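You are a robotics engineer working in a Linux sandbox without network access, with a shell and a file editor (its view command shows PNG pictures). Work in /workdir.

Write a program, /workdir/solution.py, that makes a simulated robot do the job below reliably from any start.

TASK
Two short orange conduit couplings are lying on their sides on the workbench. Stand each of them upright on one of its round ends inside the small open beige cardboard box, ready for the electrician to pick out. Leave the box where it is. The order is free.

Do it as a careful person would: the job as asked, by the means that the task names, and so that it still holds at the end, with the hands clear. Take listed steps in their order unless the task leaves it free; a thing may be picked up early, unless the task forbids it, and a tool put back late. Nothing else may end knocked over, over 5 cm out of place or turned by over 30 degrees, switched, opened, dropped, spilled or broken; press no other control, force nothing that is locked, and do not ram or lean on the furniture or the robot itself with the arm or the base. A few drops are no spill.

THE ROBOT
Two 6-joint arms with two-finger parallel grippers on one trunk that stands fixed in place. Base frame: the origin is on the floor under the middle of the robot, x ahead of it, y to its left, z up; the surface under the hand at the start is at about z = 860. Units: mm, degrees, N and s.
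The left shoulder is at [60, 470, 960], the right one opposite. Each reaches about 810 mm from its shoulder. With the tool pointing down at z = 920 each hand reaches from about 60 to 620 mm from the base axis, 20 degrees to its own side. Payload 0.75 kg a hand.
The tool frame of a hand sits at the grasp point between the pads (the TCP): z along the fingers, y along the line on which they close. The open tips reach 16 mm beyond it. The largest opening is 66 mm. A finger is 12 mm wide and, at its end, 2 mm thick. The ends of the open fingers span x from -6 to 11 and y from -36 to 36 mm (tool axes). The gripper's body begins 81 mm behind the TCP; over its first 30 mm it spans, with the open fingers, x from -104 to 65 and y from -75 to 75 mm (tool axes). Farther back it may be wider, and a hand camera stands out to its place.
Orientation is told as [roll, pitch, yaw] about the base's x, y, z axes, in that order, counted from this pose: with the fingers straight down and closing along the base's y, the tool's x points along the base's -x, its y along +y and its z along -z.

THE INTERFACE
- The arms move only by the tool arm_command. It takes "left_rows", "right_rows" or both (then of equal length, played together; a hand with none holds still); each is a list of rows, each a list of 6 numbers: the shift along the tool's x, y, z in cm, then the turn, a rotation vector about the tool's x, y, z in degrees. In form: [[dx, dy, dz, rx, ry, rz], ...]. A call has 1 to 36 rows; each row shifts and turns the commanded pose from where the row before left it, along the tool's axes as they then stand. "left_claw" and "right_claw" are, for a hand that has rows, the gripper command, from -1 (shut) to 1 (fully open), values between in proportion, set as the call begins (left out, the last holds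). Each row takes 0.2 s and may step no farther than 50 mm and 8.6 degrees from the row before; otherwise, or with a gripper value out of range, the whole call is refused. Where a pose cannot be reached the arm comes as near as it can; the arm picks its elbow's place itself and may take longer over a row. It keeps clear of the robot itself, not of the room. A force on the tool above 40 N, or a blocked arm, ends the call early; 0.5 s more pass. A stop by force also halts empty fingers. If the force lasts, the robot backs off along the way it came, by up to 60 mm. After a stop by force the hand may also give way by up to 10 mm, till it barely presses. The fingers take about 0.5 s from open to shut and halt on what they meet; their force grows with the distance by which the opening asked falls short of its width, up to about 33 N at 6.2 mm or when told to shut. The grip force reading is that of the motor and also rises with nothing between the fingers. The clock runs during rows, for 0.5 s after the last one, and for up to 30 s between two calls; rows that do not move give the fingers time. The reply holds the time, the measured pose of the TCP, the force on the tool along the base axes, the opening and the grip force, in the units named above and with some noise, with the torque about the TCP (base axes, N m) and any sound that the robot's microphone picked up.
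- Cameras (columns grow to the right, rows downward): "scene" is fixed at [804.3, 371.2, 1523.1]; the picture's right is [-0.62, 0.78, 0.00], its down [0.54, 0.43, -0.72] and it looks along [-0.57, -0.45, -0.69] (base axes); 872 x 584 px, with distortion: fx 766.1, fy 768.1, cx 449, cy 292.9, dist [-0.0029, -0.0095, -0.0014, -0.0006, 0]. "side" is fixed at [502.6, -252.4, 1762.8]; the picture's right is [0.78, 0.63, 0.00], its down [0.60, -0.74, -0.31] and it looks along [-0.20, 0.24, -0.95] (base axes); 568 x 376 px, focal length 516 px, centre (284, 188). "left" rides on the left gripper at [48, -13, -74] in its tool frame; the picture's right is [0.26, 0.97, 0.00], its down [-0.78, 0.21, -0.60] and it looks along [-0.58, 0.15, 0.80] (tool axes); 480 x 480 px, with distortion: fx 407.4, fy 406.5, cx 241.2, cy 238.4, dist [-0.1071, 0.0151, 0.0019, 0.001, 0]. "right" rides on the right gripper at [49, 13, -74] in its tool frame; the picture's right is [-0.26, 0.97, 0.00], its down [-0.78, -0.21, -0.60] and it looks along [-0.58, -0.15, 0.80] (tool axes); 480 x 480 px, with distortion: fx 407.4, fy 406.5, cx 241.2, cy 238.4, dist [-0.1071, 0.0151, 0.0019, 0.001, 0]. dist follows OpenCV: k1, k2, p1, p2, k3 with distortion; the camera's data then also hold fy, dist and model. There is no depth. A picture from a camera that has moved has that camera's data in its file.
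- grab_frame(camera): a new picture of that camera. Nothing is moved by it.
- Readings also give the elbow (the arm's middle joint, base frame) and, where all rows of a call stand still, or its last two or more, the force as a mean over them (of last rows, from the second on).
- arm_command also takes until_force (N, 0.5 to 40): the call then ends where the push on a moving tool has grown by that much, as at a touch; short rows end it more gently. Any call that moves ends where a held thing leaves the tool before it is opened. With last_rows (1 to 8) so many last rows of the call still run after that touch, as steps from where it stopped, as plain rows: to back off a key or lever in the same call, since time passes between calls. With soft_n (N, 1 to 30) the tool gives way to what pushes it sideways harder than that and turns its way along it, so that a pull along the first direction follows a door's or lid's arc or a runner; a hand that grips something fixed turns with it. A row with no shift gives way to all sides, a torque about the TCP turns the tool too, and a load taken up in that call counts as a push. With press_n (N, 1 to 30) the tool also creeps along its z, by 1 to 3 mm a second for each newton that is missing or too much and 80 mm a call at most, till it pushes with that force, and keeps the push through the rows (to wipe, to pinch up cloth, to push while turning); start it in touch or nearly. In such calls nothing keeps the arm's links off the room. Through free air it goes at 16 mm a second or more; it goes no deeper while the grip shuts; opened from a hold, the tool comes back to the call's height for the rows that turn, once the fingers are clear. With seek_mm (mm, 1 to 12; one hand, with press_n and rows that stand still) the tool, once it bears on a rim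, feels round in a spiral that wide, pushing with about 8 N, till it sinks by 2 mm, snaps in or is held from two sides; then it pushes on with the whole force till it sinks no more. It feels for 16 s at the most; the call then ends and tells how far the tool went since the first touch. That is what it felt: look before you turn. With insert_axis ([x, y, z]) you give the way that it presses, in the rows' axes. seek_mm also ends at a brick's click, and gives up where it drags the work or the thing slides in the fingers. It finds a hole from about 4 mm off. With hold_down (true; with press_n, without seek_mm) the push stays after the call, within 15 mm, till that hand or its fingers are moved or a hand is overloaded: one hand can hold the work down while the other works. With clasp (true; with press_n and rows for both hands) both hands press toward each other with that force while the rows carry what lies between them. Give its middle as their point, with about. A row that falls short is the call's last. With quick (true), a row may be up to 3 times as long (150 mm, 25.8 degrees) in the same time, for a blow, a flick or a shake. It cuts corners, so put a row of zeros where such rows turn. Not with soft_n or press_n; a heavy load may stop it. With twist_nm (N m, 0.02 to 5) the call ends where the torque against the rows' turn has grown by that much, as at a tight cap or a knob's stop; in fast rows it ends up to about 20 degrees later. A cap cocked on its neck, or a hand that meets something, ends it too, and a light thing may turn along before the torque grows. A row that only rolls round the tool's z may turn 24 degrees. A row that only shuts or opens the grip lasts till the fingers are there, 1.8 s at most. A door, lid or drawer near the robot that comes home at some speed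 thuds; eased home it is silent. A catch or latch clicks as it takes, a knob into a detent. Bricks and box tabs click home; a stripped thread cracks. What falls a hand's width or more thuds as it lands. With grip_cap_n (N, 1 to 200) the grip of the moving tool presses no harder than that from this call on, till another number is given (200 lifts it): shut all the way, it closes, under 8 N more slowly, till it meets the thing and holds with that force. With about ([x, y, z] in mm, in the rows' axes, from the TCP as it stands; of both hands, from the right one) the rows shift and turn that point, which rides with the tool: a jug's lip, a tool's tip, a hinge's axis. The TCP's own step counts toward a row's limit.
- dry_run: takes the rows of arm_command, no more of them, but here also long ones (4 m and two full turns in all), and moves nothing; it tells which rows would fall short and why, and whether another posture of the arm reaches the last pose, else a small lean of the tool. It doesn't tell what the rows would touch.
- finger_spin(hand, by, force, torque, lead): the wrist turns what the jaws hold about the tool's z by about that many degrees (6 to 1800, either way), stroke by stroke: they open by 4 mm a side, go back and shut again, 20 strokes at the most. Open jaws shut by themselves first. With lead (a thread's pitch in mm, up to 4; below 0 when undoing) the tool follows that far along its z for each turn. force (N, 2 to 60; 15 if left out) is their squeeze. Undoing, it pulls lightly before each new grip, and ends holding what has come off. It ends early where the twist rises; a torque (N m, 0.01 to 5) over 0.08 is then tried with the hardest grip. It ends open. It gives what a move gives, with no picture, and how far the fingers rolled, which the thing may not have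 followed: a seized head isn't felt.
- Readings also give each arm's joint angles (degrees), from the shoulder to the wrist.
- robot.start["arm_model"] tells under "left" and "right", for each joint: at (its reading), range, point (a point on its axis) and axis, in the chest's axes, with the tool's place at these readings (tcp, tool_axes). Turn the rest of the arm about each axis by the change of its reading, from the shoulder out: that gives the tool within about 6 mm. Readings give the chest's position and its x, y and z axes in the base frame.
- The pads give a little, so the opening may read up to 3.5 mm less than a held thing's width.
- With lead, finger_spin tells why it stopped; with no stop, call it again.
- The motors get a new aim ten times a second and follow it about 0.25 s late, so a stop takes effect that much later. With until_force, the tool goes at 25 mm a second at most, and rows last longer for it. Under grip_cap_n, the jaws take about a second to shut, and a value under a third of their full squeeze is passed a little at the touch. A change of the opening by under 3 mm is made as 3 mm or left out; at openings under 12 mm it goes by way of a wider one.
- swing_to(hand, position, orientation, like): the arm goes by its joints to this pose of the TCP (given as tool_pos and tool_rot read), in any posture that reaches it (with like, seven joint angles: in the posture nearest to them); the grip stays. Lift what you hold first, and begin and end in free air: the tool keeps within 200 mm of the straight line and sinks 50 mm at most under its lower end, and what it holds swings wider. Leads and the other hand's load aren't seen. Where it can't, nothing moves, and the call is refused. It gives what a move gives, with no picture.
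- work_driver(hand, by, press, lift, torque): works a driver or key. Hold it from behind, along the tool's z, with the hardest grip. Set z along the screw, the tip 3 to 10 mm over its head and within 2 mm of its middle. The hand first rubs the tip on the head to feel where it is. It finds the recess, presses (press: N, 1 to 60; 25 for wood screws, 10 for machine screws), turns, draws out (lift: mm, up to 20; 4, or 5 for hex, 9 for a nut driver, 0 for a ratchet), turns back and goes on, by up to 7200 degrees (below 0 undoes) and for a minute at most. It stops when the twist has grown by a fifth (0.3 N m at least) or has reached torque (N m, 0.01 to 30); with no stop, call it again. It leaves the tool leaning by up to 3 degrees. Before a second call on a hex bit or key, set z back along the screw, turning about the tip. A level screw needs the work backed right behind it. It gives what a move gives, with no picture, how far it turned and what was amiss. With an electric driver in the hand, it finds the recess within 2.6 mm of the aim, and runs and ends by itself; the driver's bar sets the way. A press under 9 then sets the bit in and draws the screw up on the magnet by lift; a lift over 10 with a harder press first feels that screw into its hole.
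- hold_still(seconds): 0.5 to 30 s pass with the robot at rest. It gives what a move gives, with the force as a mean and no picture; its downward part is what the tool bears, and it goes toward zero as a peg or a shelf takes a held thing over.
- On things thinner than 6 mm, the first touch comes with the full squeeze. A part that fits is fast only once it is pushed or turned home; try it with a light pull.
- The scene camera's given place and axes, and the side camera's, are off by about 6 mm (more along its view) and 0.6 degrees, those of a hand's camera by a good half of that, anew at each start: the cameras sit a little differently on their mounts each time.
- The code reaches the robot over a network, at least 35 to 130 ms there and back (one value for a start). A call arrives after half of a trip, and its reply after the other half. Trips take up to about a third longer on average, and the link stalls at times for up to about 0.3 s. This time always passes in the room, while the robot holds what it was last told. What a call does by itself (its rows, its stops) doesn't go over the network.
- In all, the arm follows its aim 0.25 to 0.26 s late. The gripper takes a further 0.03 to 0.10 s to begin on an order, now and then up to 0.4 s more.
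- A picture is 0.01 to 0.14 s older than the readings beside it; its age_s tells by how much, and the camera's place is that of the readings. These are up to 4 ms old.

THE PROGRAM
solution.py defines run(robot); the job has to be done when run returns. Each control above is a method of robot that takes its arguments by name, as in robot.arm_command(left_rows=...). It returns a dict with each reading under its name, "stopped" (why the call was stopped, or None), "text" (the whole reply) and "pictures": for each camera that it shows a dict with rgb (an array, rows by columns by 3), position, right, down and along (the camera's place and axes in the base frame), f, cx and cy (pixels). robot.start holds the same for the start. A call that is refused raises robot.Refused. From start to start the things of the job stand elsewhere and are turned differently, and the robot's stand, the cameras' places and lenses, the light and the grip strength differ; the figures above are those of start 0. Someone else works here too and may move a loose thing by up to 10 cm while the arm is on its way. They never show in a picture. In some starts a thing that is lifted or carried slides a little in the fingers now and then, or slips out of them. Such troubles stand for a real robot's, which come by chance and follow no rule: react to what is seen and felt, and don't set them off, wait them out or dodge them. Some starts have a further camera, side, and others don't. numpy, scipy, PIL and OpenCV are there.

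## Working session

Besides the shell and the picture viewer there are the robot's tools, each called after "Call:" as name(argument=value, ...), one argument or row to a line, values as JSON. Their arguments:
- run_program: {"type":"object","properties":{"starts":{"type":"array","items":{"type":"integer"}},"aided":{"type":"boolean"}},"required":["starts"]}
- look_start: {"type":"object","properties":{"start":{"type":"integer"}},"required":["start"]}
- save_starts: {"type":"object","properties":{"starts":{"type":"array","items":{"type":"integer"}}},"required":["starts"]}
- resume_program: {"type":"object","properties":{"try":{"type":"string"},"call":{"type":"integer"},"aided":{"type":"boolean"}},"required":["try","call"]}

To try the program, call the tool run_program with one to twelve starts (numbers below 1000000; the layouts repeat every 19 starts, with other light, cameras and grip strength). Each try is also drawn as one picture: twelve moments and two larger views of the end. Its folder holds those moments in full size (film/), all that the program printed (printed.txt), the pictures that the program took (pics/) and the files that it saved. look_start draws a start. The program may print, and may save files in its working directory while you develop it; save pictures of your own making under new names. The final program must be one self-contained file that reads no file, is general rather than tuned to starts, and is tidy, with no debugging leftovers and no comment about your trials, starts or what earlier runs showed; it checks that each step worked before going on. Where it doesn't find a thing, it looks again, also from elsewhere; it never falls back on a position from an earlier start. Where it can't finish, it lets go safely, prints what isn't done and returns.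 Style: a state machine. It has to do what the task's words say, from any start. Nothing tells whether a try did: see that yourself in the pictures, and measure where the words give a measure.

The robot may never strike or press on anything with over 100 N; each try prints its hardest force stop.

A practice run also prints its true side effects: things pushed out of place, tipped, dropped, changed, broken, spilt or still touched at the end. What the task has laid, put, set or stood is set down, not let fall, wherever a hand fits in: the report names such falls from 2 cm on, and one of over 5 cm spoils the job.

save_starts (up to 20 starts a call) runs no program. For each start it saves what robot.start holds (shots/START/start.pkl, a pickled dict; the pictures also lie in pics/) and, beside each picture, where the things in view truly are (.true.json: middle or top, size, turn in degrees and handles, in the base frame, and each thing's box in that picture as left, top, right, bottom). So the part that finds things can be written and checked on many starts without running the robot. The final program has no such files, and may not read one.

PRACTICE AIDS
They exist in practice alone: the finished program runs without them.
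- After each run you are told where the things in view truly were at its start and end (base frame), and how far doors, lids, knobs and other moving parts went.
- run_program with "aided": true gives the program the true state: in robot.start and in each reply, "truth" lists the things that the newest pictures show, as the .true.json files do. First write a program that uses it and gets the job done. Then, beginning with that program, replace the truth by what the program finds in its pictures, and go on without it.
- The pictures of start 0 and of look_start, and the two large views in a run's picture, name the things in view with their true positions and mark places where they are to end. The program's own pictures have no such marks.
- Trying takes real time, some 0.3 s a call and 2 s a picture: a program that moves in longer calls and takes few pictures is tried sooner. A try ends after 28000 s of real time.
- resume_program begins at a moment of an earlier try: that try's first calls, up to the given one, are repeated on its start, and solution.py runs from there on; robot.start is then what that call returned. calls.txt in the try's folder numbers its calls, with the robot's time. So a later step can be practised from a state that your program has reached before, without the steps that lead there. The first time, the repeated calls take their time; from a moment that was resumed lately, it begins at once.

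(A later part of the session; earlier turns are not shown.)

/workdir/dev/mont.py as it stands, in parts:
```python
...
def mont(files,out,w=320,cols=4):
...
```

```bash
cd /workdir; mkdir -p src; cat > src/p1_base.py <<'E'
"""Stand two orange conduit couplings upright in the small cardboard box.

The arms and cameras are first calibrated against the grain of the bench.  Each
coupling is then brought to the box by a planned chain of pick-and-place steps,
every one of which is checked with the cameras.  Units: mm, degrees, base frame.
"""
from dataclasses import dataclass, replace

import cv2
import numpy as np
from scipy import ndimage
from scipy.optimize import least_squares, minimize
from scipy.spatial.transform import Rotation

BENCH_Z = 860.0
BENCH_AREA = (180.0, 900.0, -620.0, 480.0)      # x and y limits of the mapped area
RADIUS, LENGTH = 13.0, 45.0                     # a coupling
BOX_SIZE, BOX_WALL = (85.0, 70.0, 50.0), 3.0
BOX_INNER = np.array(BOX_SIZE[:2]) / 2 - BOX_WALL
RIM_Z, FLOOR_Z = BENCH_Z + BOX_SIZE[2], BENCH_Z + BOX_WALL
COUPLINGS = 2

UP = np.array([0.0, 0.0, 1.0])
TOOL_DOWN = np.diag([-1.0, 1.0, -1.0])


# ------------------------------------------------------------------ geometry

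def turn(axis, degrees):
    """Rotation matrices about the x (0), y (1) or z (2) axis."""
    angle = np.radians(degrees)
    i, j = (axis + 1) % 3, (axis + 2) % 3
    R = np.zeros(np.shape(angle) + (3, 3))
    R[..., axis, axis] = 1
    R[..., i, i] = R[..., j, j] = np.cos(angle)
    R[..., j, i] = np.sin(angle)
    R[..., i, j] = -np.sin(angle)
    return R


def from_vector(degrees):
    return Rotation.from_rotvec(degrees, degrees=True).as_matrix()


def to_vector(R):
    return Rotation.from_matrix(R).as_rotvec(degrees=True)


def transposed(R):
    return np.swapaxes(R, -1, -2)


def apply(R, v):
    return (R @ np.asarray(v, float)[..., None])[..., 0]


def norm(v):
    return np.linalg.norm(v, axis=-1)


def heading(v):
    return np.degrees(np.arctan2(v[..., 1], v[..., 0]))


def combinations(*values):
    """Every combination of the given values, as one flat array for each."""
    return [a.ravel() for a in np.meshgrid(*values, indexing="ij")]


def tool_axes(azimuth, tilt, roll):
    """The tool leaning by tilt from straight down toward azimuth, rolled about its z."""
    return turn(2, azimuth) @ turn(1, -np.asarray(tilt)) @ TOOL_DOWN @ turn(2, roll)


E
cat > src/p2_arm.py <<'E'
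# ----------------------------------------------------------------------- arms

class Arm:
    """Kinematics, calibration and friction-compensated motion of one arm."""

    FULL_OPENING = 66.0
    ROW_MM, ROW_DEGREES, ROW_JOINT, ROWS_PER_CALL = 42.0, 8.0, 12.0, 36

    def __init__(self, robot, name):
        self.robot, self.name = robot, name
        model = robot.start["arm_model"][name]
        self.joints = [i for i, axis in enumerate(model["axis"]) if any(axis)]
        at, axis, point, limits = (np.array(model[key], float)[self.joints]
                                   for key in ("at", "axis", "point", "range"))
        upper, fore, hand = point[2] - point[1], point[4] - point[2], model["tcp"] - point[4]
        self.shoulder = point[1] + robot.start["chest position"]
        self.upper, self.fore, self.hand = norm(upper), norm(fore), norm(hand)
        outward = np.cross(axis[1], UP)
        self.crank = np.degrees(np.arctan2(upper @ outward, upper[2])) - at[1]
        self.sign = np.sign([axis[0] @ UP, 1, 1, axis[3] @ fore, 1, axis[5] @ hand])
        self.side = np.sign(self.shoulder[1])
        self.low, self.high = limits[:, 0] + 5, limits[:, 1] - 5
        self.low[2] = self.crank + 14       # the elbow never straightens
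        self.low[4] = 10                    # nor does the wrist
        self.errors = np.zeros(18)          # joint zeros, arm base, camera mount
        self.lag = np.array([[-0.05, -1.4, -0.5, -0.1, -0.25, -0.15],
                             [0.1, 0.6, 0.4, 0.1, 0.2, 0.2]])
        self.read(robot.start)
        self.aim = self.q.copy()
        p, R = self.nominal(self.q)
        camera = View(robot.start["pictures"][name])
        self.mount = R.T @ (camera.t - p), R.T @ camera.R

    # kinematics

    def links(self, q):
        """Elbow, wrist, TCP and tool axes of the ideal arm."""
        a = np.moveaxis(np.asarray(q) * self.sign, -1, 0)
        waist = turn(2, a[0])
        elbow = self.shoulder + self.upper * (waist @ turn(1, a[1] + self.crank))[..., 2]
        R = waist @ turn(1, a[1] + a[2])
        wrist = elbow + self.fore * R[..., 2]
        R = R @ turn(2, a[3]) @ turn(1, a[4]) @ turn(2, a[5])
        return elbow, wrist, wrist + self.hand * R[..., 2], R

    def nominal(self, q):
        return self.links(q)[2:]

    def nominal_joints(self, p, R):
        """Joint angles of the ideal arm, elbow up and wrist bent forward."""
        w = p - self.hand * R[..., 2] - self.shoulder
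        d, a, b = norm(w), self.upper, self.fore
        bend = np.degrees(np.arccos(np.clip((d * d - a * a - b * b) / (2 * a * b), -1, 1)))
        lean = np.degrees(np.arctan2(norm(w[..., :2]), w[..., 2])
                          - np.arccos(np.clip((a * a + d * d - b * b) / (2 * a * d), -1, 1)))
        M = transposed(turn(2, heading(w)) @ turn(1, lean + bend)) @ R
        q = [heading(w), lean - self.crank, bend + self.crank, heading(M[..., 2]),
             np.degrees(np.arccos(np.clip(M[..., 2, 2], -1, 1))),
             np.degrees(np.arctan2(M[..., 2, 1], -M[..., 2, 0]))]
        return np.stack(q, -1) * self.sign

    def pose(self, q=None):
        """Where the tool truly is at these readings."""
        p, R = self.nominal((self.q if q is None else q) + self.errors[:6])
        base = from_vector(self.errors[9:12])
        return (p - self.shoulder) @ base.T + self.shoulder + self.errors[6:9], base @ R

    def solve(self, p, R):
        """The readings at which the tool truly has this pose."""
        base = from_vector(self.errors[9:12])
        p = (p - self.errors[6:9] - self.shoulder) @ base + self.shoulder
        return self.nominal_joints(p, base.T @ R) - self.errors[:6]

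    def allows(self, q):
        inside = ((q > self.low) & (q < self.high)).all(-1)
        return inside & (abs(q[..., 3]) < 110) & (abs(q[..., 0]) < 100)

    def camera(self, p, R):
        """Place and axes of the hand camera when the tool has this pose."""
        return (p + R @ (self.mount[0] + self.errors[12:15]),
                R @ from_vector(self.errors[15:]) @ self.mount[1])

    def joints_of_view(self, view):
        R = view.R @ self.mount[1].T
        return self.nominal_joints(view.t - R @ self.mount[0], R)

    # motion

    def read(self, reply):
        self.q = np.array(reply[self.name + "_joint angles"], float)[self.joints]
        self.width = reply[self.name + "_width"]

    def rows_to(self, aim, mm):
        """Rows that lead the commanded pose to aim along a line in joint space."""
        count = 1
        while True:
            p, R = self.nominal(np.linspace(self.aim, aim, count + 1))
            shifts = apply(transposed(R[:-1]), np.diff(p, axis=0))
            turns = to_vector(transposed(R[:-1]) @ R[1:])
            excess = max(norm(shifts).max() / mm, norm(turns).max() / self.ROW_DEGREES,
                         abs(aim - self.aim).max() / count / self.ROW_JOINT)
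            if excess <= 1:
                self.aim = aim
                return np.hstack([shifts / 10, turns]).tolist()
            count = max(count + 1, int(count * excess))

    def send(self, rows, **options):
        """Play rows; False if the robot cut them short."""
        for first in range(0, len(rows), self.ROWS_PER_CALL):
            part = rows[first:first + self.ROWS_PER_CALL]
            reply = self.robot.arm_command(**{self.name + "_rows": part}, **options)
            self.read(reply)
            if reply["stopped"] or "out of reach" in reply["text"]:
                LOG('STOP', self.name, reply['stopped'], [l for l in reply['text'].split('\n') if 'reach' in l])  #DEV
                self.aim = self.q.copy()
                return False
        return True

    def follow(self, path, rest=1):
        """Go through joint positions, leading each joint by its friction lag."""
        rows, mark, lead = [], self.q, self.aim - self.q
        travel = np.zeros(6)
        for q in path:
            step = q - mark
            moves = abs(step) > 0.08
            lead = np.where(moves, np.where(step > 0, self.lag[1], self.lag[0]), lead)
            travel = np.where(moves, np.where(step * travel > 0, travel + step, step), travel)
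            mark = np.where(moves, q, mark)
            rows += self.rows_to(q + lead, self.ROW_MM)
        before = self.q
        if not self.send(rows + [[0.0] * 6] * rest):
            return False
        for j in np.flatnonzero((abs(travel) > 0.15) & (abs(self.q - before) > 0.25)):
            way = int(travel[j] > 0)
            self.lag[way, j] += 0.5 * (self.aim[j] - self.q[j] - self.lag[way, j])
        return True

    def settle(self, p, R, tolerance=1.5, tries=4):
        """Correct what friction has left of the error; False if too much remains."""
        for _ in range(tries):
            here, axes = self.pose()
            askew = norm(to_vector(axes.T @ R)) > 1.5
            LOG('   settle', here - p, to_vector(axes @ R.T))  #DEV
            if norm(here - p) < tolerance and not askew:
                return True
            q = self.solve(p, R if askew else axes)
            if not self.follow([q], rest=0):
                return False
        LOG('   settled', self.pose()[0] - p)  #DEV
        return norm(self.pose()[0] - p) < 2 * tolerance + 1

    def slide(self, p, R, step=12.0):
        """Move the tool along a straight line."""
        here, axes = self.pose()
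        swing = to_vector(axes.T @ R)
        count = int(max(norm(p - here) / step, norm(swing) / 6)) + 1
        share = np.linspace(0, 1, count + 1)[1:, None]
        return self.follow(self.solve(here + share * (p - here), axes @ from_vector(share * swing)))

    def open_to(self, width):
        claw = float(np.clip(2 * width / self.FULL_OPENING - 1, -1, 1))
        return self.send([[0.0] * 6] * 3, **{self.name + "_claw": claw})

    def look(self):
        view = View(self.robot.grab_frame(camera=self.name)["pictures"][self.name], self)
        view.place()
        return view


E
cat > src/p3_view.py <<'E'
# -------------------------------------------------------------------- cameras

class View:
    """A picture with the lens and pose of its camera."""

    def __init__(self, picture, arm=None):
        self.rgb = np.asarray(picture["rgb"])
        self.focal = np.array([picture["f"], picture.get("fy", picture["f"])], float)
        self.centre = np.array([picture["cx"], picture["cy"]], float)
        self.dist = np.array(picture.get("dist", np.zeros(5)), float)
        u, _, v = np.linalg.svd(np.array([picture[k] for k in ("right", "down", "along")]).T)
        self.t, self.R = np.array(picture["position"], float), u @ v
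        self.told = self.t, self.R
        self.arm = arm
        self.q = arm.joints_of_view(self) if arm else None
        self.log = np.log(cv2.GaussianBlur(self.rgb.astype(np.float32), (0, 0), 0.7) + 6)
        self.grey = self.log.mean(2)
        self.wood, self.orange = self.colours()

    def place(self, error=None):
        """Put the camera where the calibration says it is."""
        if self.arm:
            self.t, self.R = self.arm.camera(*self.arm.pose(self.q))
        else:
            self.t, self.R = self.told[0] + error[:3], from_vector(error[3:]) @ self.told[1]

    def project(self, points):
        """Pixels of points; far outside the picture for those not in front of it."""
        c = (points - self.t) @ self.R
        depth = np.maximum(c[..., 2], 1e-3)
        x, y = c[..., 0] / depth, c[..., 1] / depth
        r = np.minimum(x * x + y * y, 2.0)
        k1, k2, p1, p2, k3 = self.dist
        gain = 1 + r * (k1 + r * (k2 + r * k3))
        near = r < 2.0
        u = x * gain + near * (2 * p1 * x * y + p2 * (r + 2 * x * x))
        v = y * gain + near * (2 * p2 * x * y + p1 * (r + 2 * y * y))
        return np.clip(np.stack([u, v], -1) * self.focal + self.centre, -9999, 9999)

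    def rays(self, pixels):
        """Lines of sight in the camera's own axes."""
        flat = ((np.asarray(pixels, float) - self.centre) / self.focal).reshape(-1, 1, 2)
        flat = cv2.undistortPoints(flat, np.eye(3), self.dist).reshape(-1, 2)
        return np.column_stack([flat, np.ones(len(flat))])

    def on_level(self, pixels, z):
        d = self.rays(pixels) @ self.R.T
        return self.t + d * ((z - self.t[2]) / np.minimum(d[:, 2], -1e-3))[:, None]

    def sample(self, image, points, outside=0):
        """Values of an image at a two-dimensional array of points in the room."""
        pixels = self.project(points).astype(np.float32)
        return cv2.remap(image.astype(np.float32), pixels, None, cv2.INTER_LINEAR,
                         borderValue=(outside,) * 3)

    def colours(self):
        """Masks of wood or cardboard and of orange, judged against the bench's own hue."""
        red = self.log[..., 0] - self.log[..., 1]
        yellow = self.log[..., 1] - self.log[..., 2]
        warm = (red > 0.02) & (red < 0.5) & (yellow > 0.17) & (yellow < 0.65) & (self.grey > 4.2)
        hue = (np.median(red[warm]), np.median(yellow[warm])) if warm.sum() > 2000 else (0.2, 0.33)
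        red, yellow = red - hue[0], yellow - hue[1]
        self.redness = red
        wood = (abs(red) < 0.13) & (yellow > -0.15) & (yellow < 0.33) & (self.grey > 3.4)
        return wood, (red > 0.27) & (yellow > -0.1)


class Grid:
    """Square cells over the bench; rows run along x and columns along y."""

    def __init__(self, step, area=BENCH_AREA):
        self.step, self.origin = step, np.array([area[0], area[2]])
        self.x, self.y = np.meshgrid(np.arange(area[0], area[1], step),
                                     np.arange(area[2], area[3], step), indexing="ij")

    def points(self, z):
        return np.stack([self.x, self.y, np.full(self.x.shape, float(z))], -1)

    def place(self, cells):
        return self.origin + self.step * np.asarray(cells)


# ---------------------------------------------------------------- calibration

def grain_features(view):
    """Distinct spots of wood grain: places on the bench, descriptors, lines of sight."""
    grid = Grid(0.8)
    points = grid.points(BENCH_Z)
    reach = norm(points - view.t)
    usable = (view.sample(view.wood, points) > 0.9) & (view.t[2] - BENCH_Z > 0.38 * reach)
    usable = cv2.erode(usable.astype(np.uint8), np.ones((11, 11)))
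    if usable.sum() < 3000:
        return None
    left, top, width, height = cv2.boundingRect(usable)
    window = np.s_[top:top + height, left:left + width]
    grey = view.sample(view.grey, points[window])
    grain = cv2.GaussianBlur(grey, (0, 0), 0.8) - cv2.GaussianBlur(grey, (0, 0), 7)
    grain = np.clip(128 + 900 * grain, 0, 255).astype(np.uint8)
    detector = cv2.SIFT_create(contrastThreshold=0.02, enable_precise_upscale=True)
    keys = sorted(detector.detect(grain, usable[window]), key=lambda k: -k.response)[:1500]
    keys = list({key.pt: key for key in keys}.values())
    if len(keys) < 20:
        return None
    for key in keys:
        key.angle = 0
    keys, descriptors = detector.compute(grain, keys)
    xy = grid.place(np.array([key.pt[::-1] for key in keys]) + (top, left))
    spots = np.column_stack([xy, np.full(len(xy), BENCH_Z)])
    return xy, descriptors, view.rays(view.project(spots))


def match_grain(first, second):
    """Lines of sight to the same spots of the bench in two views."""
    pairs = [(a.queryIdx, a.trainIdx)
             for a, b in cv2.BFMatcher().knnMatch(first[1], second[1], k=2)
             if a.distance < 0.8 * b.distance]
    pairs = np.array(pairs, int).reshape(-1, 2)
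    pairs = pairs[norm(first[0][pairs[:, 0]] - second[0][pairs[:, 1]]) < 90]
    if len(pairs) < 12:
        return None
    _, good = cv2.findHomography(first[0][pairs[:, 0]], second[0][pairs[:, 1]], cv2.RANSAC, 1.2)
    if good is None or good.sum() < 12:
        return None
    pairs = pairs[good.ravel() > 0]
    pairs = pairs[::len(pairs) // 30 + 1]
    return first[2][pairs[:, 0]], second[2][pairs[:, 1]]


class Calibration:
    """Finds the errors of arms and cameras that make all views of the bench agree."""

    ARM_SPREAD = np.array([1.2, 0.6, 0.6, 2.5, 2.5, 2.5] + [2.0] * 3 + [0.4] * 3
                          + [2.5] * 3 + [0.3] * 3)
    SCENE_SPREAD = np.array([8.0] * 3 + [0.8] * 3)

    def __init__(self, arms):
        self.arms = arms
        self.scene_error = np.zeros(6)
        self.views, self.features, self.matches = [], [], []
        self.agreeing = np.zeros(0, int)

    def add(self, view):
        features = grain_features(view)
        for i, other in enumerate(self.features):
            rays = features and other and match_grain(features, other)
            if rays:
                self.matches.append((len(self.views), i) + rays)
        self.views.append(view)
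        self.features.append(features)

    def adopt(self, x):
        for i, arm in enumerate(self.arms):
            arm.errors = x[18 * i:18 * i + 18].copy()
        self.scene_error = x[-6:].copy()
        for view in self.views:
            view.place(self.scene_error)

    def solve(self):
        self.agreeing = np.zeros(len(self.views), int)
        if not self.matches:
            return
        i, j = (np.concatenate([[m[k]] * len(m[2]) for m in self.matches]) for k in (0, 1))
        a, b = (np.vstack([m[k] for m in self.matches]) for k in (2, 3))
        spread = np.concatenate([self.ARM_SPREAD] * len(self.arms) + [self.SCENE_SPREAD])

        def misses(x):
            self.adopt(x)
            t, R = np.array([v.t for v in self.views]), np.array([v.R for v in self.views])
            d = apply(R[i], a)
            spots = t[i] + d * ((BENCH_Z - t[i, 2]) / d[:, 2])[:, None]
            seen = apply(transposed(R[j]), spots - t[j])
            return (seen[:, :2] / seen[:, 2:] - b[:, :2]) * 400

        x = np.concatenate([arm.errors for arm in self.arms] + [self.scene_error])
        for scale in (30.0, 5.0, 1.5, 0.7, 0.7):
            weight = 1 / np.sqrt(1 + (norm(misses(x))[:, None] / scale) ** 2)
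            x = least_squares(lambda x: np.append(misses(x) * weight, x / spread), x,
                              x_scale=spread, method="lm", max_nfev=3 * len(x)).x
        good = norm(misses(x)) < 1.5
        self.agreeing = np.bincount(np.append(i[good], j[good]), minlength=len(self.views))
        LOG('calib', len(good), good.mean(), np.median(norm(misses(x))), self.agreeing, *[a.errors for a in self.arms], self.scene_error)  #DEV

    def trusted_views(self, arm=None):
        return [view for view, count in zip(self.views, self.agreeing)
                if count >= 25 and (arm is None or view.arm is arm)]


E
cat > src/dev.py <<'E'
import pickle, time
np.set_printoptions(precision=1, suppress=True, linewidth=220)
_log = open('log.txt', 'w')
_t0 = time.time()
def LOG(*a):
    print(f'[{time.time()-_t0:.0f}]', *[round(float(x), 2) if isinstance(x, (float, np.floating)) else x for x in a], file=_log, flush=True)
E
cat > dev/off.py <<'E'
import sys, glob, os, pickle, json
def load(extra=''):
    src=''.join(open(f).read() for f in sorted(glob.glob('/workdir/src/p*.py')))
    import types; m=types.ModuleType('sol'); sys.modules['sol']=m
    exec(compile(src+'\nnp.set_printoptions(precision=1, suppress=True, linewidth=220)\ndef LOG(*a): print(*[round(float(x), 2) if isinstance(x, (float, np.floating)) else x for x in a])\n','sol','exec'),m.__dict__); return m
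class Fake:
    def __init__(s,n): s.start=pickle.load(open(f'/workdir/shots/{n}/start.pkl','rb'))
def truth(n):
    th={}
    for f in glob.glob(f'/workdir/shots/{n}/pics/*.true.json'):
        for t in json.load(open(f))['things']: th[(t['name'],tuple(t['centre']))]=t
    return list(th.values())
E
cat > t6.py <<'E'
from dev.off import *
import time, numpy as np
S=load()
for n in (9,4):
    rb=Fake(n); arms=[S.Arm(rb,'left'),S.Arm(rb,'right')]
    d=pickle.load(open(f'runs/004_start{n}/ba.pkl','rb'))
    for sub in (slice(0,None,2),slice(1,None,3)):
        for a in arms: a.errors[:]=0
        t=time.time(); C=S.Calibration(arms); C.add(S.View(rb.start['pictures']['scene']))
        for o in d['out'][sub]: C.add(S.View(o['pic'],arms[o['hand']=='right']))
        t1=time.time(); C.solve(); print('time',t1-t,time.time()-t1)
        for a in arms:
            E=[]
            for o in d['out']:
                if o['hand']==a.name:
                    v=S.View(o['pic'],a); v.place(); E.append(np.r_[v.t-o['t'],10*S.to_vector(v.R@o['R'].T)])
            print(a.name,np.mean(E,0),np.std(E,0))
E
python3 t6.py
```

```text
calib 3504 0.9 0.61 [436 379 339 334 399 398 398 418 411 356 307 369 333 329 351 379 378] [ 0.1 -0.2  0.3  0.2 -1.7  0.2  0.   0.3  0.8 -0.   0.1 -0.   1.5 -0.1 -2.9 -0.1  0.  -0. ] [ 0.8 -0.4  0.  -2.7 -1.1 -1.  -0.1 -0.1  1.5 -0.2  0.5  0.1  3.   0.2 -1.5 -0.1 -0.2 -0. ] [ 1.  -2.6  3.6 -0.3 -0.4  0.2]
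time 4.326112985610962 1.1252515316009521
left [ 3.  -0.4  0.5 -0.5  0.5 -2.7] [0.6 0.6 0.2 0.5 0.4 0.3]
right [ 2.5 -0.7  0.5 -0.   0.4 -2.2] [0.6 0.6 0.4 0.8 0.8 0.4]
calib 1644 0.92 0.51 [300 239 254 275 261 286 236 253 218 211 254 233] [ 0.2 -0.4  0.3  0.3 -1.7  0.5  0.1  0.4  0.6  0.2  0.  -0.   1.4 -0.5 -2.1 -0.1 -0.  -0. ] [ 0.9 -0.4  0.1 -2.8 -1.1 -1.1 -0.2 -0.3 -0.1 -0.1  0.4  0.1  3.1 -0.  -1.8 -0.1 -0.2 -0. ] [ 0.5 -1.6  3.2 -0.3 -0.4  0.3]
time 2.66292405128479 0.7049953937530518
left [ 2.4 -1.4  0.1 -0.4  0.5 -1.1] [0.6 0.6 0.3 0.9 0.7 0.3]
right [ 2.  -1.4  0.1 -0.  -0.2 -1. ] [0.4 0.4 0.4 0.8 0.7 0.4]
calib 2943 0.88 0.67 [319 257 302 298 347 304 326 337 349 346 285 293 285 303 286 285 236] [ 0.2  0.1  0.1 -0.8  1.1 -2.2 -0.   0.5  0.  -0.  -0.1 -0.  -0.5  2.  -3.  -0.   0.   0. ] [-0.8 -0.5  0.2  2.2  1.8  0.2  0.4 -0.4 -0.3  0.3  0.5 -0.1 -2.1 -1.6  0.7  0.2  0.1  0. ] [-5.5 -1.4  8.3 -0.1 -0.2 -0.2]
time 4.150139570236206 1.1494550704956055
left [-4.2  1.3  0.2  0.  -0.1 -2.6] [0.5 0.5 0.3 0.4 0.5 0.2]
right [-4.7  1.1  0.   0.6  0.1 -2.9] [0.6 0.9 0.4 1.  0.5 0.3]
calib 1500 0.91 0.58 [250 197 216 229 233 284 249 196 194 226 203 245] [ 0.2  0.2 -0.1 -0.8  1.3 -2.3 -0.1  0.8 -0.7 -0.1 -0.1 -0.  -0.5  2.2 -4.   0.   0.1  0. ] [-0.7 -0.3  0.1  2.2  1.8  0.5  0.4 -0.8  0.2  0.3  0.3 -0.1 -2.  -1.2  0.8  0.2  0.1  0. ] [-5.1 -1.   7.6 -0.1 -0.2 -0.4]
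time 2.9040660858154297 0.7488470077514648
left [-4.5  1.6  0.6  0.4  0.  -3.9] [0.7 0.7 0.3 0.6 0.4 0.4]
right [-5.3  1.7 -0.   0.3  0.  -4.2] [0.7 1.2 0.3 1.1 0.6 0.4]
```

```bash
cd /workdir; cat > src/p4_things.py <<'E'
# --------------------------------------------------------------------- things

@dataclass
class Box:
    xy: np.ndarray
    yaw: float

    def local(self, points):
        return (points - np.append(self.xy, BENCH_Z)) @ turn(2, self.yaw)

    def world(self, points):
        return points @ turn(2, self.yaw).T + np.append(self.xy, BENCH_Z)

    def corners(self, half, height):
        signs = np.array([[1, 1], [-1, 1], [-1, -1], [1, -1]])
        return self.world(np.column_stack([signs * half, np.full(4, height)]))

    def contains(self, point):
        return bool((abs(self.local(point)[:2]) < BOX_INNER).all())

    def distance(self, points):
        """Distance from points to the walls."""
        local = self.local(points)
        over = abs(local[..., :2]) - BOX_INNER - BOX_WALL / 2
        ring = norm(np.maximum(over, 0)) + np.minimum(over.max(-1), 0)
        return solid_distance(abs(ring) - BOX_WALL / 2, local[..., 2] - BOX_SIZE[2])

    def hides(self, eye, points):
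        """Whether a wall stands between the eye and each point."""
        eye, end = self.local(eye), self.local(points)
        rise = np.maximum(BOX_SIZE[2] - end[:, 2:], 0) / np.maximum(eye[2] - end[:, 2:], 1e-3)
        start, way = end[:, :2], (eye - end)[:, :2] * np.minimum(rise, 1)
        within = (abs(start) < BOX_INNER).all(1) & (abs(start + way) < BOX_INNER).all(1)
        way = np.where(abs(way) < 1e-6, 1e-6, way)
        cuts = (np.array([-1, 1])[:, None, None] * (BOX_INNER + BOX_WALL) - start) / way
        crosses = np.maximum(cuts.min(0).max(1), 0) < np.minimum(cuts.max(0).min(1), 1)
        return crosses & ~within & (end[:, 2] < BOX_SIZE[2])


@dataclass
class Coupling:
    centre: np.ndarray
    axis: np.ndarray

    @property
    def upright(self):
        return abs(self.axis[2]) > 0.97

    def rims(self, count=24, radius=RADIUS):
        """Points round both ends."""
        u = np.cross(self.axis, np.eye(3)[np.argmin(abs(self.axis))])
        u /= norm(u)
        angle = np.arange(count)[:, None] * 2 * np.pi / count
        ring = radius * (np.cos(angle) * u + np.sin(angle) * np.cross(self.axis, u))
        return self.centre + np.vstack([ring - self.axis * LENGTH / 2,
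                                        ring + self.axis * LENGTH / 2])

    def distance(self, points):
        along = (points - self.centre) @ self.axis
        across = norm(points - self.centre - along[..., None] * self.axis)
        return solid_distance(across - RADIUS, abs(along) - LENGTH / 2)

    def moved(self, p, R):
        return Coupling(p + R @ self.centre, R @ self.axis)

    def seen_from(self, p, R):
        return Coupling((self.centre - p) @ R, self.axis @ R)


def solid_distance(a, b):
    """Distance to the solid in which both of two signed distances are negative."""
    return np.hypot(np.maximum(a, 0), np.maximum(b, 0)) + np.minimum(np.maximum(a, b), 0)


def lying(x, y, yaw, level=BENCH_Z):
    return Coupling(np.array([x, y, level + RADIUS]), turn(2, yaw)[:, 0])


def standing(x, y, level=BENCH_Z):
    return Coupling(np.array([x, y, level + LENGTH / 2]), UP)


# ------------------------------------------------------------ finding the box

def search_box(views, area=BENCH_AREA):
    """The place where the box's light rim round its darker inside shows best."""
    grid = Grid(1.5, area)
    points = grid.points(RIM_Z)
    slopes, seen = np.zeros(grid.x.shape + (2,), np.float32), np.zeros(grid.x.shape, np.float32)
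    for view in views:
        grey = cv2.GaussianBlur(view.sample(view.grey, points), (0, 0), 0.7)
        card = cv2.erode((view.sample(view.wood, points) > 0.5).astype(np.uint8), np.ones((3, 3)))
        slope = np.stack(np.gradient(grey), -1)
        slopes += slope * (card / np.hypot(norm(slope), 0.05))[..., None]
        seen += card
    slopes /= np.maximum(seen, 1 + 0.15 * (len(views) - 1))[..., None]
    half = BOX_INNER / grid.step
    best = (-1.0, None)
    for yaw in np.arange(0, 180, 4.0):
        axes = turn(2, yaw)[:2, :2].T
        sides = []
        for k in (0, 1):
            across = (slopes @ axes[k]).astype(np.float32)
            for sign in (-1, 1):
                line = (sign * half[k] * axes[k]
                        + np.linspace(-0.92, 0.92, 14)[:, None] * half[1 - k] * axes[1 - k])
                sides.append(sign * shifted_mean(across, np.rint(line).astype(int)))
        score = rim_score(np.array(sides))
        cell = np.unravel_index(score.argmax(), score.shape)
        if score[cell] > best[0]:
            best = (score[cell], Box(grid.place(cell), yaw))
    return best[1]


def shifted_mean(image, shifts):
    pad = abs(shifts).max()
    padded, (rows, columns) = np.pad(image, pad), image.shape
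    return sum(padded[i:i + rows, j:j + columns] for i, j in shifts + pad) / len(shifts)


def rim_score(sides):
    return 0.6 * sides.mean(0) + 0.4 * sides.min(0)


def rim_edges(box, views):
    """For each side, how strongly the rim's inner edge shows, and how much of it is in view."""
    along = np.linspace(-0.9, 0.9, 20)
    normals = np.array([[1, 0], [-1, 0], [0, 1], [0, -1]])[:, None]
    edge = (normals + along[:, None] * normals[..., ::-1]) * BOX_INNER
    strength, count = np.zeros(4), np.zeros(4)
    for view in views:
        grey, card = [], 1
        for offset in (-1.2, 1.2):
            points = box.world(np.dstack([edge + offset * normals, np.full((4, 20), BOX_SIZE[2])]))
            grey.append(view.sample(view.grey, points))
            card = card * view.sample(view.wood, points)
        rise = grey[1] - grey[0]
        strength += (card * rise / np.hypot(rise, 0.25)).sum(1)
        count += card.sum(1)
    return strength / np.maximum(count, 8 * len(views)), count / (20 * len(views))


def refine_box(box, views):
    """The best fit near this one, and how strongly its rim shows."""
    def cost(x):
        return -rim_edges(Box(x[:2], x[2]), views)[0].mean()

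    start = np.append(box.xy, box.yaw)
    starts = start + np.column_stack(combinations([-2, 0, 2], [-2, 0, 2], [-2, 0, 2]))
    start = min(starts, key=cost)
    fit = minimize(cost, start, method="Nelder-Mead",
                   options={"initial_simplex": start + np.vstack([np.zeros(3), np.eye(3)]),
                            "xatol": 0.05, "fatol": 1e-3})
    return Box(fit.x[:2], fit.x[2]), -fit.fun


E
cat > t7.py <<'E'
from dev.off import *
import time, numpy as np
S=load()
for n in range(38):
    rb=Fake(n); T=[t for t in truth(n) if 'open box' in t['name']][0]
    v=S.View(rb.start['pictures']['scene']); t=time.time()
    b=S.search_box([v]); b2,sc=S.refine_box(b,[v])
    print(n,b2.xy-T['centre'][:2],round((b2.yaw-T['yaw']+90)%180-90,1),round(sc,2),(100*S.rim_edges(b2,[v])[0]).round(),round(time.time()-t,1),end=' | ' if n%2==0 else '\n')
for n in (9,4):
    rb=Fake(n); arms=[S.Arm(rb,'left'),S.Arm(rb,'right')];T=[t for t in truth(n) if 'open box' in t['name']][0]
    d=pickle.load(open(f'runs/004_start{n}/ba.pkl','rb'))
    C=S.Calibration(arms); C.add(S.View(rb.start['pictures']['scene']))
    for o in d['out'][::2]: C.add(S.View(o['pic'],arms[o['hand']=='right']))
    C.solve(); t=time.time()
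    b=S.search_box(C.views); b,sc=S.refine_box(b,C.views); print(b.xy-T['centre'][:2],(b.yaw-T['yaw']+90)%180-90,sc,time.time()-t)
    for v in C.views:
        b2,s2=S.refine_box(b,[v]); print('  ',b2.xy-b.xy,round(b2.yaw-b.yaw,1),round(s2,2),S.rim_edges(b2,[v])[1].round(1),end='')
    print()
E
python3 t7.py
```

```text
0 [14.5 48.1] -0.0 0.36 [42. 31. 19. 54.] 0.4 | 1 [10.1  1.5] -0.5 0.84 [76. 87. 76. 96.] 0.4
2 [-2.9  9.5] 1.3 0.45 [47. 57. 59. 18.] 0.4 | 3 [ 2.8 -0.6] -0.7 0.64 [45. 84. 40. 86.] 0.4
4 [2.5 4.2] 0.0 0.81 [89. 85. 57. 92.] 0.4 | 5 [-12.2  -9.5] 0.3 0.7 [80. 70. 41. 88.] 0.4
6 [10.9 -4.9] -0.4 0.89 [85. 96. 87. 87.] 0.4 | 7 [ 4.7 -9.4] 0.6 0.6 [81. 47. 30. 83.] 0.4
8 [  7.  -12.3] 1.2 0.67 [38. 81. 71. 76.] 0.4 | 9 [-2.9  6.3] -0.1 0.61 [67. 48. 35. 92.] 0.4
10 [13.2 -1.4] -0.5 0.87 [77. 91. 84. 93.] 0.4 | 11 [ 7.2 -1.6] 0.1 0.74 [38. 89. 91. 79.] 0.4
12 [ 6.9 -8.1] 0.1 0.55 [10. 74. 56. 80.] 0.4 | 13 [-4.6  3.1] -0.5 0.72 [41. 92. 72. 81.] 0.4
14 [-10.1   4.9] 1.2 0.63 [71. 51. 39. 92.] 0.4 | 15 [  0.4 -24.4] 0.8 0.55 [33. 76. 66. 46.] 0.4
16 [-10.5  -3.3] -0.6 0.52 [22. 87. 16. 84.] 0.4 | 17 [ 6.3 -1.6] -0.2 0.6 [75. 83. -1. 82.] 0.4
18 [-10.2 -10.7] 0.2 0.76 [55. 86. 84. 79.] 0.4 | 19 [-13.5  -9.7] 0.4 0.58 [26. 73. 63. 70.] 0.3
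20 [9.5 1.5] -0.1 0.68 [84. 84. 24. 81.] 0.3 | 21 [ -3.8 -14.1] 1.1 0.62 [32. 80. 76. 60.] 0.3
22 [14.2 -5.1] -0.3 0.73 [64. 96. 43. 91.] 0.3 | 23 [-0.3  2.8] -0.5 0.81 [91. 87. 54. 92.] 0.3
24 [-8.1 11.6] -0.6 0.62 [88. 41. 32. 86.] 0.3 | 25 [-3.2 -7.7] 0.6 0.64 [24. 83. 90. 59.] 0.4
26 [ 2.3 -0.5] 0.7 0.71 [87. 78. 37. 81.] 0.4 | 27 [ 9.6 -4.4] -0.0 0.7 [61. 86. 63. 71.] 0.4
28 [ 4.2 -7. ] -0.4 0.53 [73. 24. 29. 84.] 0.4 | 29 [ 5.8 -3.2] -0.3 0.78 [84. 90. 54. 85.] 0.4
30 [1.9 2.7] 0.0 0.75 [55. 82. 91. 70.] 0.4 | 31 [ 8.8 -5.8] 0.5 0.59 [29. 87. 39. 82.] 0.4
32 [-1.6  1.9] -0.2 0.67 [83. 80. 27. 78.] 0.4 | 33 [ -1.1 -16.4] 0.2 0.69 [84. 52. 69. 72.] 0.4
34 [-6.6 11.5] 0.8 0.67 [23. 81. 73. 89.] 0.4 | 35 [5.7 8.6] -1.1 0.66 [38. 90. 50. 85.] 0.4
36 [ 1.1 -3.4] -0.6 0.84 [76. 87. 90. 85.] 0.4 | 37 [0.6 7.6] 0.1 0.74 [58. 87. 82. 69.] 0.4
calib 3504 0.9 0.61 [436 379 339 334 399 398 398 418 411 356 307 369 333 329 351 379 378] [ 0.1 -0.2  0.3  0.2 -1.7  0.2  0.   0.3  0.8 -0.   0.1 -0.   1.5 -0.1 -2.9 -0.1  0.  -0. ] [ 0.8 -0.4  0.  -2.7 -1.1 -1.  -0.1 -0.1  1.5 -0.2  0.5  0.1  3.   0.2 -1.5 -0.1 -0.2 -0. ] [ 1.  -2.6  3.6 -0.3 -0.4  0.2]
[ 2.6 -1.8] -0.45989452158067934 0.7516319809363013 1.1864182949066162
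   [ 0.6 -0.4] 0.3 0.61 [1. 1. 1. 1.]   [-0.1 -0.3] 0.3 0.81 [1. 1. 1. 1.]   [0.  0.2] 0.3 0.85 [1. 1. 1. 1.]   [0.1 0.5] 0.1 0.84 [1. 1. 1. 1.]   [0.  0.4] 0.2 0.81 [1.  0.9 1.  1. ]   [-0.1 -0.1] 0.4 0.77 [1.  1.  0.3 1. ]   [-0.3  0.3] 0.2 0.76 [1.  0.6 0.6 1. ]   [ 0.3 -0. ] 0.2 0.74 [1. 1. 1. 1.]   [0.7 0.2] 0.3 0.58 [1.  0.6 1.  0.9]   [ 0.6 -0.2] -0.6 0.8 [1.  0.8 0.5 1. ]   [ 0.4 -0.8] 0.3 0.72 [1. 1. 1. 1.]   [ 0.2 -0.3] 0.4 0.69 [1. 1. 1. 1.]   [ 0.  -0.5] 0.4 0.63 [1. 1. 1. 1.]   [ 0.3 -0.2] 0.3 0.77 [1.  0.9 1.  1. ]   [ 0.2 -0.1] 0.4 0.77 [1.  0.4 1.  0.8]   [-0.  -0.3] 0.2 0.83 [1.  0.9 1.  1. ]   [0.2 0.1] 0.0 0.86 [1.  0.8 1.  1. ]
calib 2943 0.88 0.67 [319 257 302 298 347 304 326 337 349 346 285 293 285 303 286 285 236] [ 0.2  0.1  0.1 -0.8  1.1 -2.2 -0.   0.5  0.  -0.  -0.1 -0.  -0.5  2.  -3.  -0.   0.   0. ] [-0.8 -0.5  0.2  2.2  1.8  0.2  0.4 -0.4 -0.3  0.3  0.5 -0.1 -2.1 -1.6  0.7  0.2  0.1  0. ] [-5.5 -1.4  8.3 -0.1 -0.2 -0.2]
[-4.3  0.4] -0.4081905996319506 0.7580556063675586 1.223444938659668
   [-0.2  0.2] 0.1 0.81 [1. 1. 1. 1.]   [0.6 0. ] 0.3 0.75 [1. 1. 1. 1.]   [-0.3  0.3] -0.2 0.74 [1.  1.  1.  0.8]   [-0.2  0.5] 0.1 0.82 [1.  1.  1.  0.9]   [-0.2  0.6] 0.0 0.78 [1. 1. 1. 1.]   [-0.4 -0.3] 0.3 0.81 [1. 1. 1. 1.]   [-0.3 -0.4] -0.1 0.77 [1.  1.  0.8 1. ]   [ 0.3 -0.1] -0.1 0.62 [0.6 0.3 0.2 1. ]   [0.5 0.2] -0.1 0.83 [1. 1. 1. 1.]   [0.8 0.5] -0.5 0.88 [1. 1. 1. 1.]   [ 0.6 -0.4] -0.0 0.71 [1. 1. 1. 1.]   [ 1.1 -0.2] -1.1 0.4 [0.  0.3 0.2 0.4]   [-0.1 -0.6] 0.3 0.73 [1. 1. 1. 1.]   [-0.6 -1.2] 0.3 0.55 [1. 1. 1. 1.]   [-0.1 -0.5] -0.1 0.8 [1.  1.  0.9 1. ]   [-0.2  0.2] -0.1 0.85 [1.  1.  0.9 1. ]   [-0.2  0.9] -0.5 0.83 [1.  1.  0.8 1. ]
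```

```bash
cd /workdir; cat > dev/e3.py <<'E'
def viewpoint(arm, target, dists, cost, zmin=980):
    az, tilt, roll, dist = combinations(heading(target - arm.shoulder) + np.arange(-60, 61, 15), np.arange(0, 61, 10), np.arange(-180, 180, 15), dists)
    R = tool_axes(az, tilt, roll); d = R @ arm.mount[1][:, 2]
    p = target - d * dist[:, None] - R @ arm.mount[0]
    q = arm.solve(p, R)
    ok = arm.allows(q) & (d[:, 2] < -0.6) & (p[:, 2] > zmin) & ((p + R @ [-104, 0, -81])[:, 2] > zmin)
    c = np.where(ok, cost(q, d, dist), np.inf)
    return q[c.argmin()] if ok.any() else None

def run(robot):
    arms = [Arm(robot, 'left'), Arm(robot, 'right')]; L, Rr = arms
    C = Calibration(arms); C.add(View(robot.start['pictures']['scene']))
    box = np.array([t for t in robot.start['truth'] if 'open box' in t['name']][0]['centre']) + [50, 0, -25]
    park = np.array([20, -35, 115, 0, 95, 0.])
    Rr.follow([park])
    for a in arms[::-1] if 0 else arms:
        for q3, q5, dd in [(0, 140, 300), (-35, 90, 230), (35, 30, 300), (-30, -30, 230), (35, -90, 300), (-20, -140, 230)]:
            q = viewpoint(a, box, [dd - 30, dd, dd + 30], lambda q, d, s: abs(q[:, 3] - q3) + .5 * abs(q[:, 5] - q5) + 40 * d[:, 2] + abs(s - dd) * .2)
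            a.follow([q]); C.add(a.look())
        a.follow([park])
    C.solve()
    out = []
    # accuracy tests
    for p, o in [([420, 60, 1000], (-50, 10, 0)), ([520, 20, 980], (-50, 40, 0)), ([400, 100, 980], (-20, 45, 150)), ([330, 150, 1000], (-50, 0, 60))]:
        p = np.array(p, float); R = tool_axes(*o)
        L.follow([L.solve(p + [0, 0, 0], R)]); LOG('above', L.lag); L.settle(p, R)
        L.slide(p - [0, 0, 40], R); LOG('down'); L.settle(p - [0, 0, 40], R)
        L.slide(p, R); LOG('up', L.pose()[0] - p)
    L.open_to(30)
    p = np.array([330, -20, 990.])
    for tilt, rolls in ((62, [-165, -135, -90, -45, 0, 45, 90, 135]),):
        for roll in rolls:
            R = tool_axes(-75, tilt, roll); q = L.solve(p, R)
            if not L.allows(q): LOG('skip', roll, q); continue
            L.follow([q])
            for back, dist in ((15, [170]), (90, [260])):
                tgt = p - R[:, 2] * back
                qq = viewpoint(Rr, tgt, dist, lambda q, d, s: 60 * abs(d @ R[:, 2]) + abs(q - Rr.q).max(1) * .1 + 50 * d[:, 2], zmin=1080)
                if qq is None: LOG('none', roll, back); continue
                Rr.follow([qq]); v = Rr.look()
                out.append(dict(rgb=v.rgb, t=v.t, R=v.R, pose=L.pose(), width=L.width))
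    Rr.follow([park]); L.follow([L.solve(np.array([400, 120, 1000.]), tool_axes(-50, 30, 160))])
    own = []
    for w in (66, 40, 26, 10, 0):
        L.open_to(w); v = L.look(); own.append(dict(rgb=v.rgb, t=v.t, R=v.R, pose=L.pose(), width=L.width))
    pickle.dump(dict(out=out, own=own), open('out.pkl', 'wb'))
E
cat src/p*.py src/dev.py dev/e3.py > solution.py
```

```text
(no output)
```

Call:
run_program(
  starts=[9],
  aided=true,
)

```text
start 9: the program ran to its end; ended at 158 s after 91 calls; force stops 0; side effects: none; picture: runs/005_start9/film.png
truly, at the start (base frame, mm): conduit coupling middle [288.0, -123.0, 873.0], turned 113.0 degrees; small open box middle [349.0, 69.0, 885.0], turned 10.0 degrees; conduit coupling middle [549.0, 24.0, 873.0], turned -7.0 degrees; cordless drill direction switch middle [520.0, -25.0, 896.0], turned to 0.0 degrees (shut 0.0, open 40.0); cordless drill middle [527.0, -124.0, 891.0], turned 0.0 degrees; battery charger middle [400.0, -340.0, 889.0], turned -180.0 degrees; cordless drill trigger middle [558.0, -120.0, 891.0], slid to -0.0 (shut 0.0, open 7.0); battery pack middle [524.0, -235.0, 891.0], turned 0.0 degrees; cordless drill chuck middle [615.0, -70.0, 891.0], turned to 0.0 degrees (shut 0.0, open 360.0); pack one charge check button middle [579.0, -236.0, 879.0], slid to -0.0 (shut 0.0, open 4.0); battery charger plug middle [325.0, -538.0, 1020.0], turned -180.0 degrees
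truly, at the end (base frame, mm): conduit coupling middle [288.0, -123.0, 873.0], turned 113.0 degrees; small open box middle [349.0, 69.0, 885.0], turned 10.0 degrees; conduit coupling middle [549.0, 24.0, 873.0], turned -7.0 degrees; battery charger plug middle [325.0, -538.0, 1020.0], turned -180.0 degrees; cordless drill direction switch middle [520.0, -25.0, 896.0], turned to 0.0 degrees (shut 0.0, open 40.0); battery charger cord middle [348.0, -492.0, 894.0]; battery charger middle [400.0, -340.0, 889.0], turned -180.0 degrees; cordless drill middle [527.0, -124.0, 891.0], turned 0.0 degrees; cordless drill chuck middle [615.0, -70.0, 891.0], turned to 0.0 degrees (shut 0.0, open 360.0); cordless drill trigger middle [558.0, -120.0, 891.0], slid to -0.0 (shut 0.0, open 7.0); glue block middle [670.0, 24.0, 875.0], turned 0.0 degrees; battery pack middle [524.0, -235.0, 891.0], turned 0.0 degrees; pack one charge check button middle [579.0, -236.0, 879.0], slid to -0.0 (shut 0.0, open 4.0); battery pack middle [624.0, -465.0, 891.0], turned 0.0 degrees; impact driver direction switch middle [800.0, -25.0, 896.0], turned to 0.0 degrees (shut 0.0, open 40.0)
truly, parts that move: cordless drill direction switch turns from 0 (shut) to 40 (open) degrees: 0 at the start, 0 to 0 on the way, 0 at the end; cordless drill trigger slides from 0 (shut) to 7 (open) mm: -0 at the start, -0 to -0 on the way, -0 at the end; cordless drill chuck turns from 0 (shut) to 360 (open) degrees: 0 at the start, 0 to 0 on the way, 0 at the end; pack one charge check button slides from 0 (shut) to 4 (open) mm: -0 at the start, -0 to -0 on the way, -0 at the end; impact driver direction switch turns from 0 (shut) to 40 (open) degrees: 0 at the start, 0 to 0 on the way, 0 at the end
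```

```bash
cd /workdir; cut -c1-330 runs/005_start9/log.txt; python3 - <<'E'
import pickle,cv2
from dev.mont import mont
d=pickle.load(open('runs/005_start9/out.pkl','rb'))
mont([o['rgb'][...,::-1].copy() for o in d['out']+d['own']],'pics/m.png',220,7); print([o['width'] for o in d['own']],d['out'][0]['width'])
E
```

```text
[80] calib 2009 0.92 0.52 [318 316 292 317 301 262 258 313 271 279 277 245 265] [ 0.  -0.1  0.3  0.3 -1.7  0.2  0.1 -0.6 -0.1 -0.1 -0.1 -0.   1.4 -0.1 -3.3 -0.   0.  -0. ] [ 0.7 -0.5  0.1 -2.7 -1.1 -1.2 -0.2  0.7  0.6 -0.2  0.5  0.1  3.2 -0.2 -1.2 -0.1 -0.2 -0. ] [ 1.5 -1.7  3.4 -0.3 -0.5  0.3]
[85] above [[ 0.6 -0.6 -0.1 -0.1 -0.3 -0.4]
 [ 0.   0.4  0.1 -0.5  0.2  0.8]]
[85]    settle [-0.5 -0.2 -1. ] [ 0.3  0.  -0. ]
[87] down
[87]    settle [-1.8 -3.   1.5] [ 0.1 -0.6 -0.8]
[89]    settle [-4.  -2.4 -4.5] [ 0.4 -0.4 -1.5]
[90]    settle [-5.3 -0.9 -4.3] [ 0.7  0.2 -0.2]
[91]    settle [-5.7 -1.4 -0.5] [ 0.9  0.4 -1. ]
[92]    settled [-4.7 -2.2  0.9]
[94] up [-4.4 -3.5 -2.8]
[97] above [[ 0.2 -0.6 -0.5 -0.1 -0.4 -0.3]
 [ 0.   0.4  0.2 -0.1  0.1  0.4]]
[97]    settle [-4.7 -4.9  3.5] [ 0.2 -0.1 -0.6]
[98]    settle [-2.3 -3.5  2. ] [-0.1 -0.5 -1.1]
[99]    settle [-0.7 -0.4 -2.2] [ 0.  -0.1 -1. ]
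[100]    settle [-1.7 -0.5 -1.6] [ 0.5  0.  -1.6]
[101]    settled [-0.7  0.7 -2.5]
[103] down
[103]    settle [-0.3  0.4  2.2] [ 0.1  0.1 -0. ]
[104]    settle [-0.6  0.6 -0.1] [ 0.1  0.  -0.1]
[106] up [  0.2   0.1 -13.8]
[112] above [[ 0.  -1.2 -0.6 -0.3 -0.4 -0.6]
 [-0.   0.5  0.4 -0.1 -0.1  0.4]]
[112]    settle [ 0.6 -0.6 -0.1] [-0.  -0.2  0.1]
[114] down
[114]    settle [-0.7 -0.5  0.9] [-0.6  0.1  0.2]
[116] up [-0.2 -0.7  1. ]
[120] above [[-0.1 -1.2 -0.6 -0.2 -0.2 -0.3]
 [-0.   0.7  0.4 -0.   0.2  0.1]]
[120]    settle [-0.2 -1.6  0.7] [-0.3 -0.7 -0.3]
[122]    settle [-1.  -0.5 -1.4] [-0.2 -0.3 -0.2]
[123]    settle [-0.9  0.6  1.7] [-0.5 -0.6 -0.2]
[124]    settle [ 1.9 -1.   2.1] [-1.1 -1.  -0.1]
[125]    settled [-0.2  1.4 -1.5]
[127] down
[127]    settle [-0.4 -0.1  0.8] [-0.2 -0.  -0.1]
[130] up [0.7 0.8 0.5]
[139] none -165 15
[147] none -135 15
[151] none -90 15
[156] none -45 15
[161] none 0 15
[165] none 45 15
[180] none 90 15
[184] none 135 15
[66.0, 40.1, 25.9, 10.1, 0.0] 30.0
```

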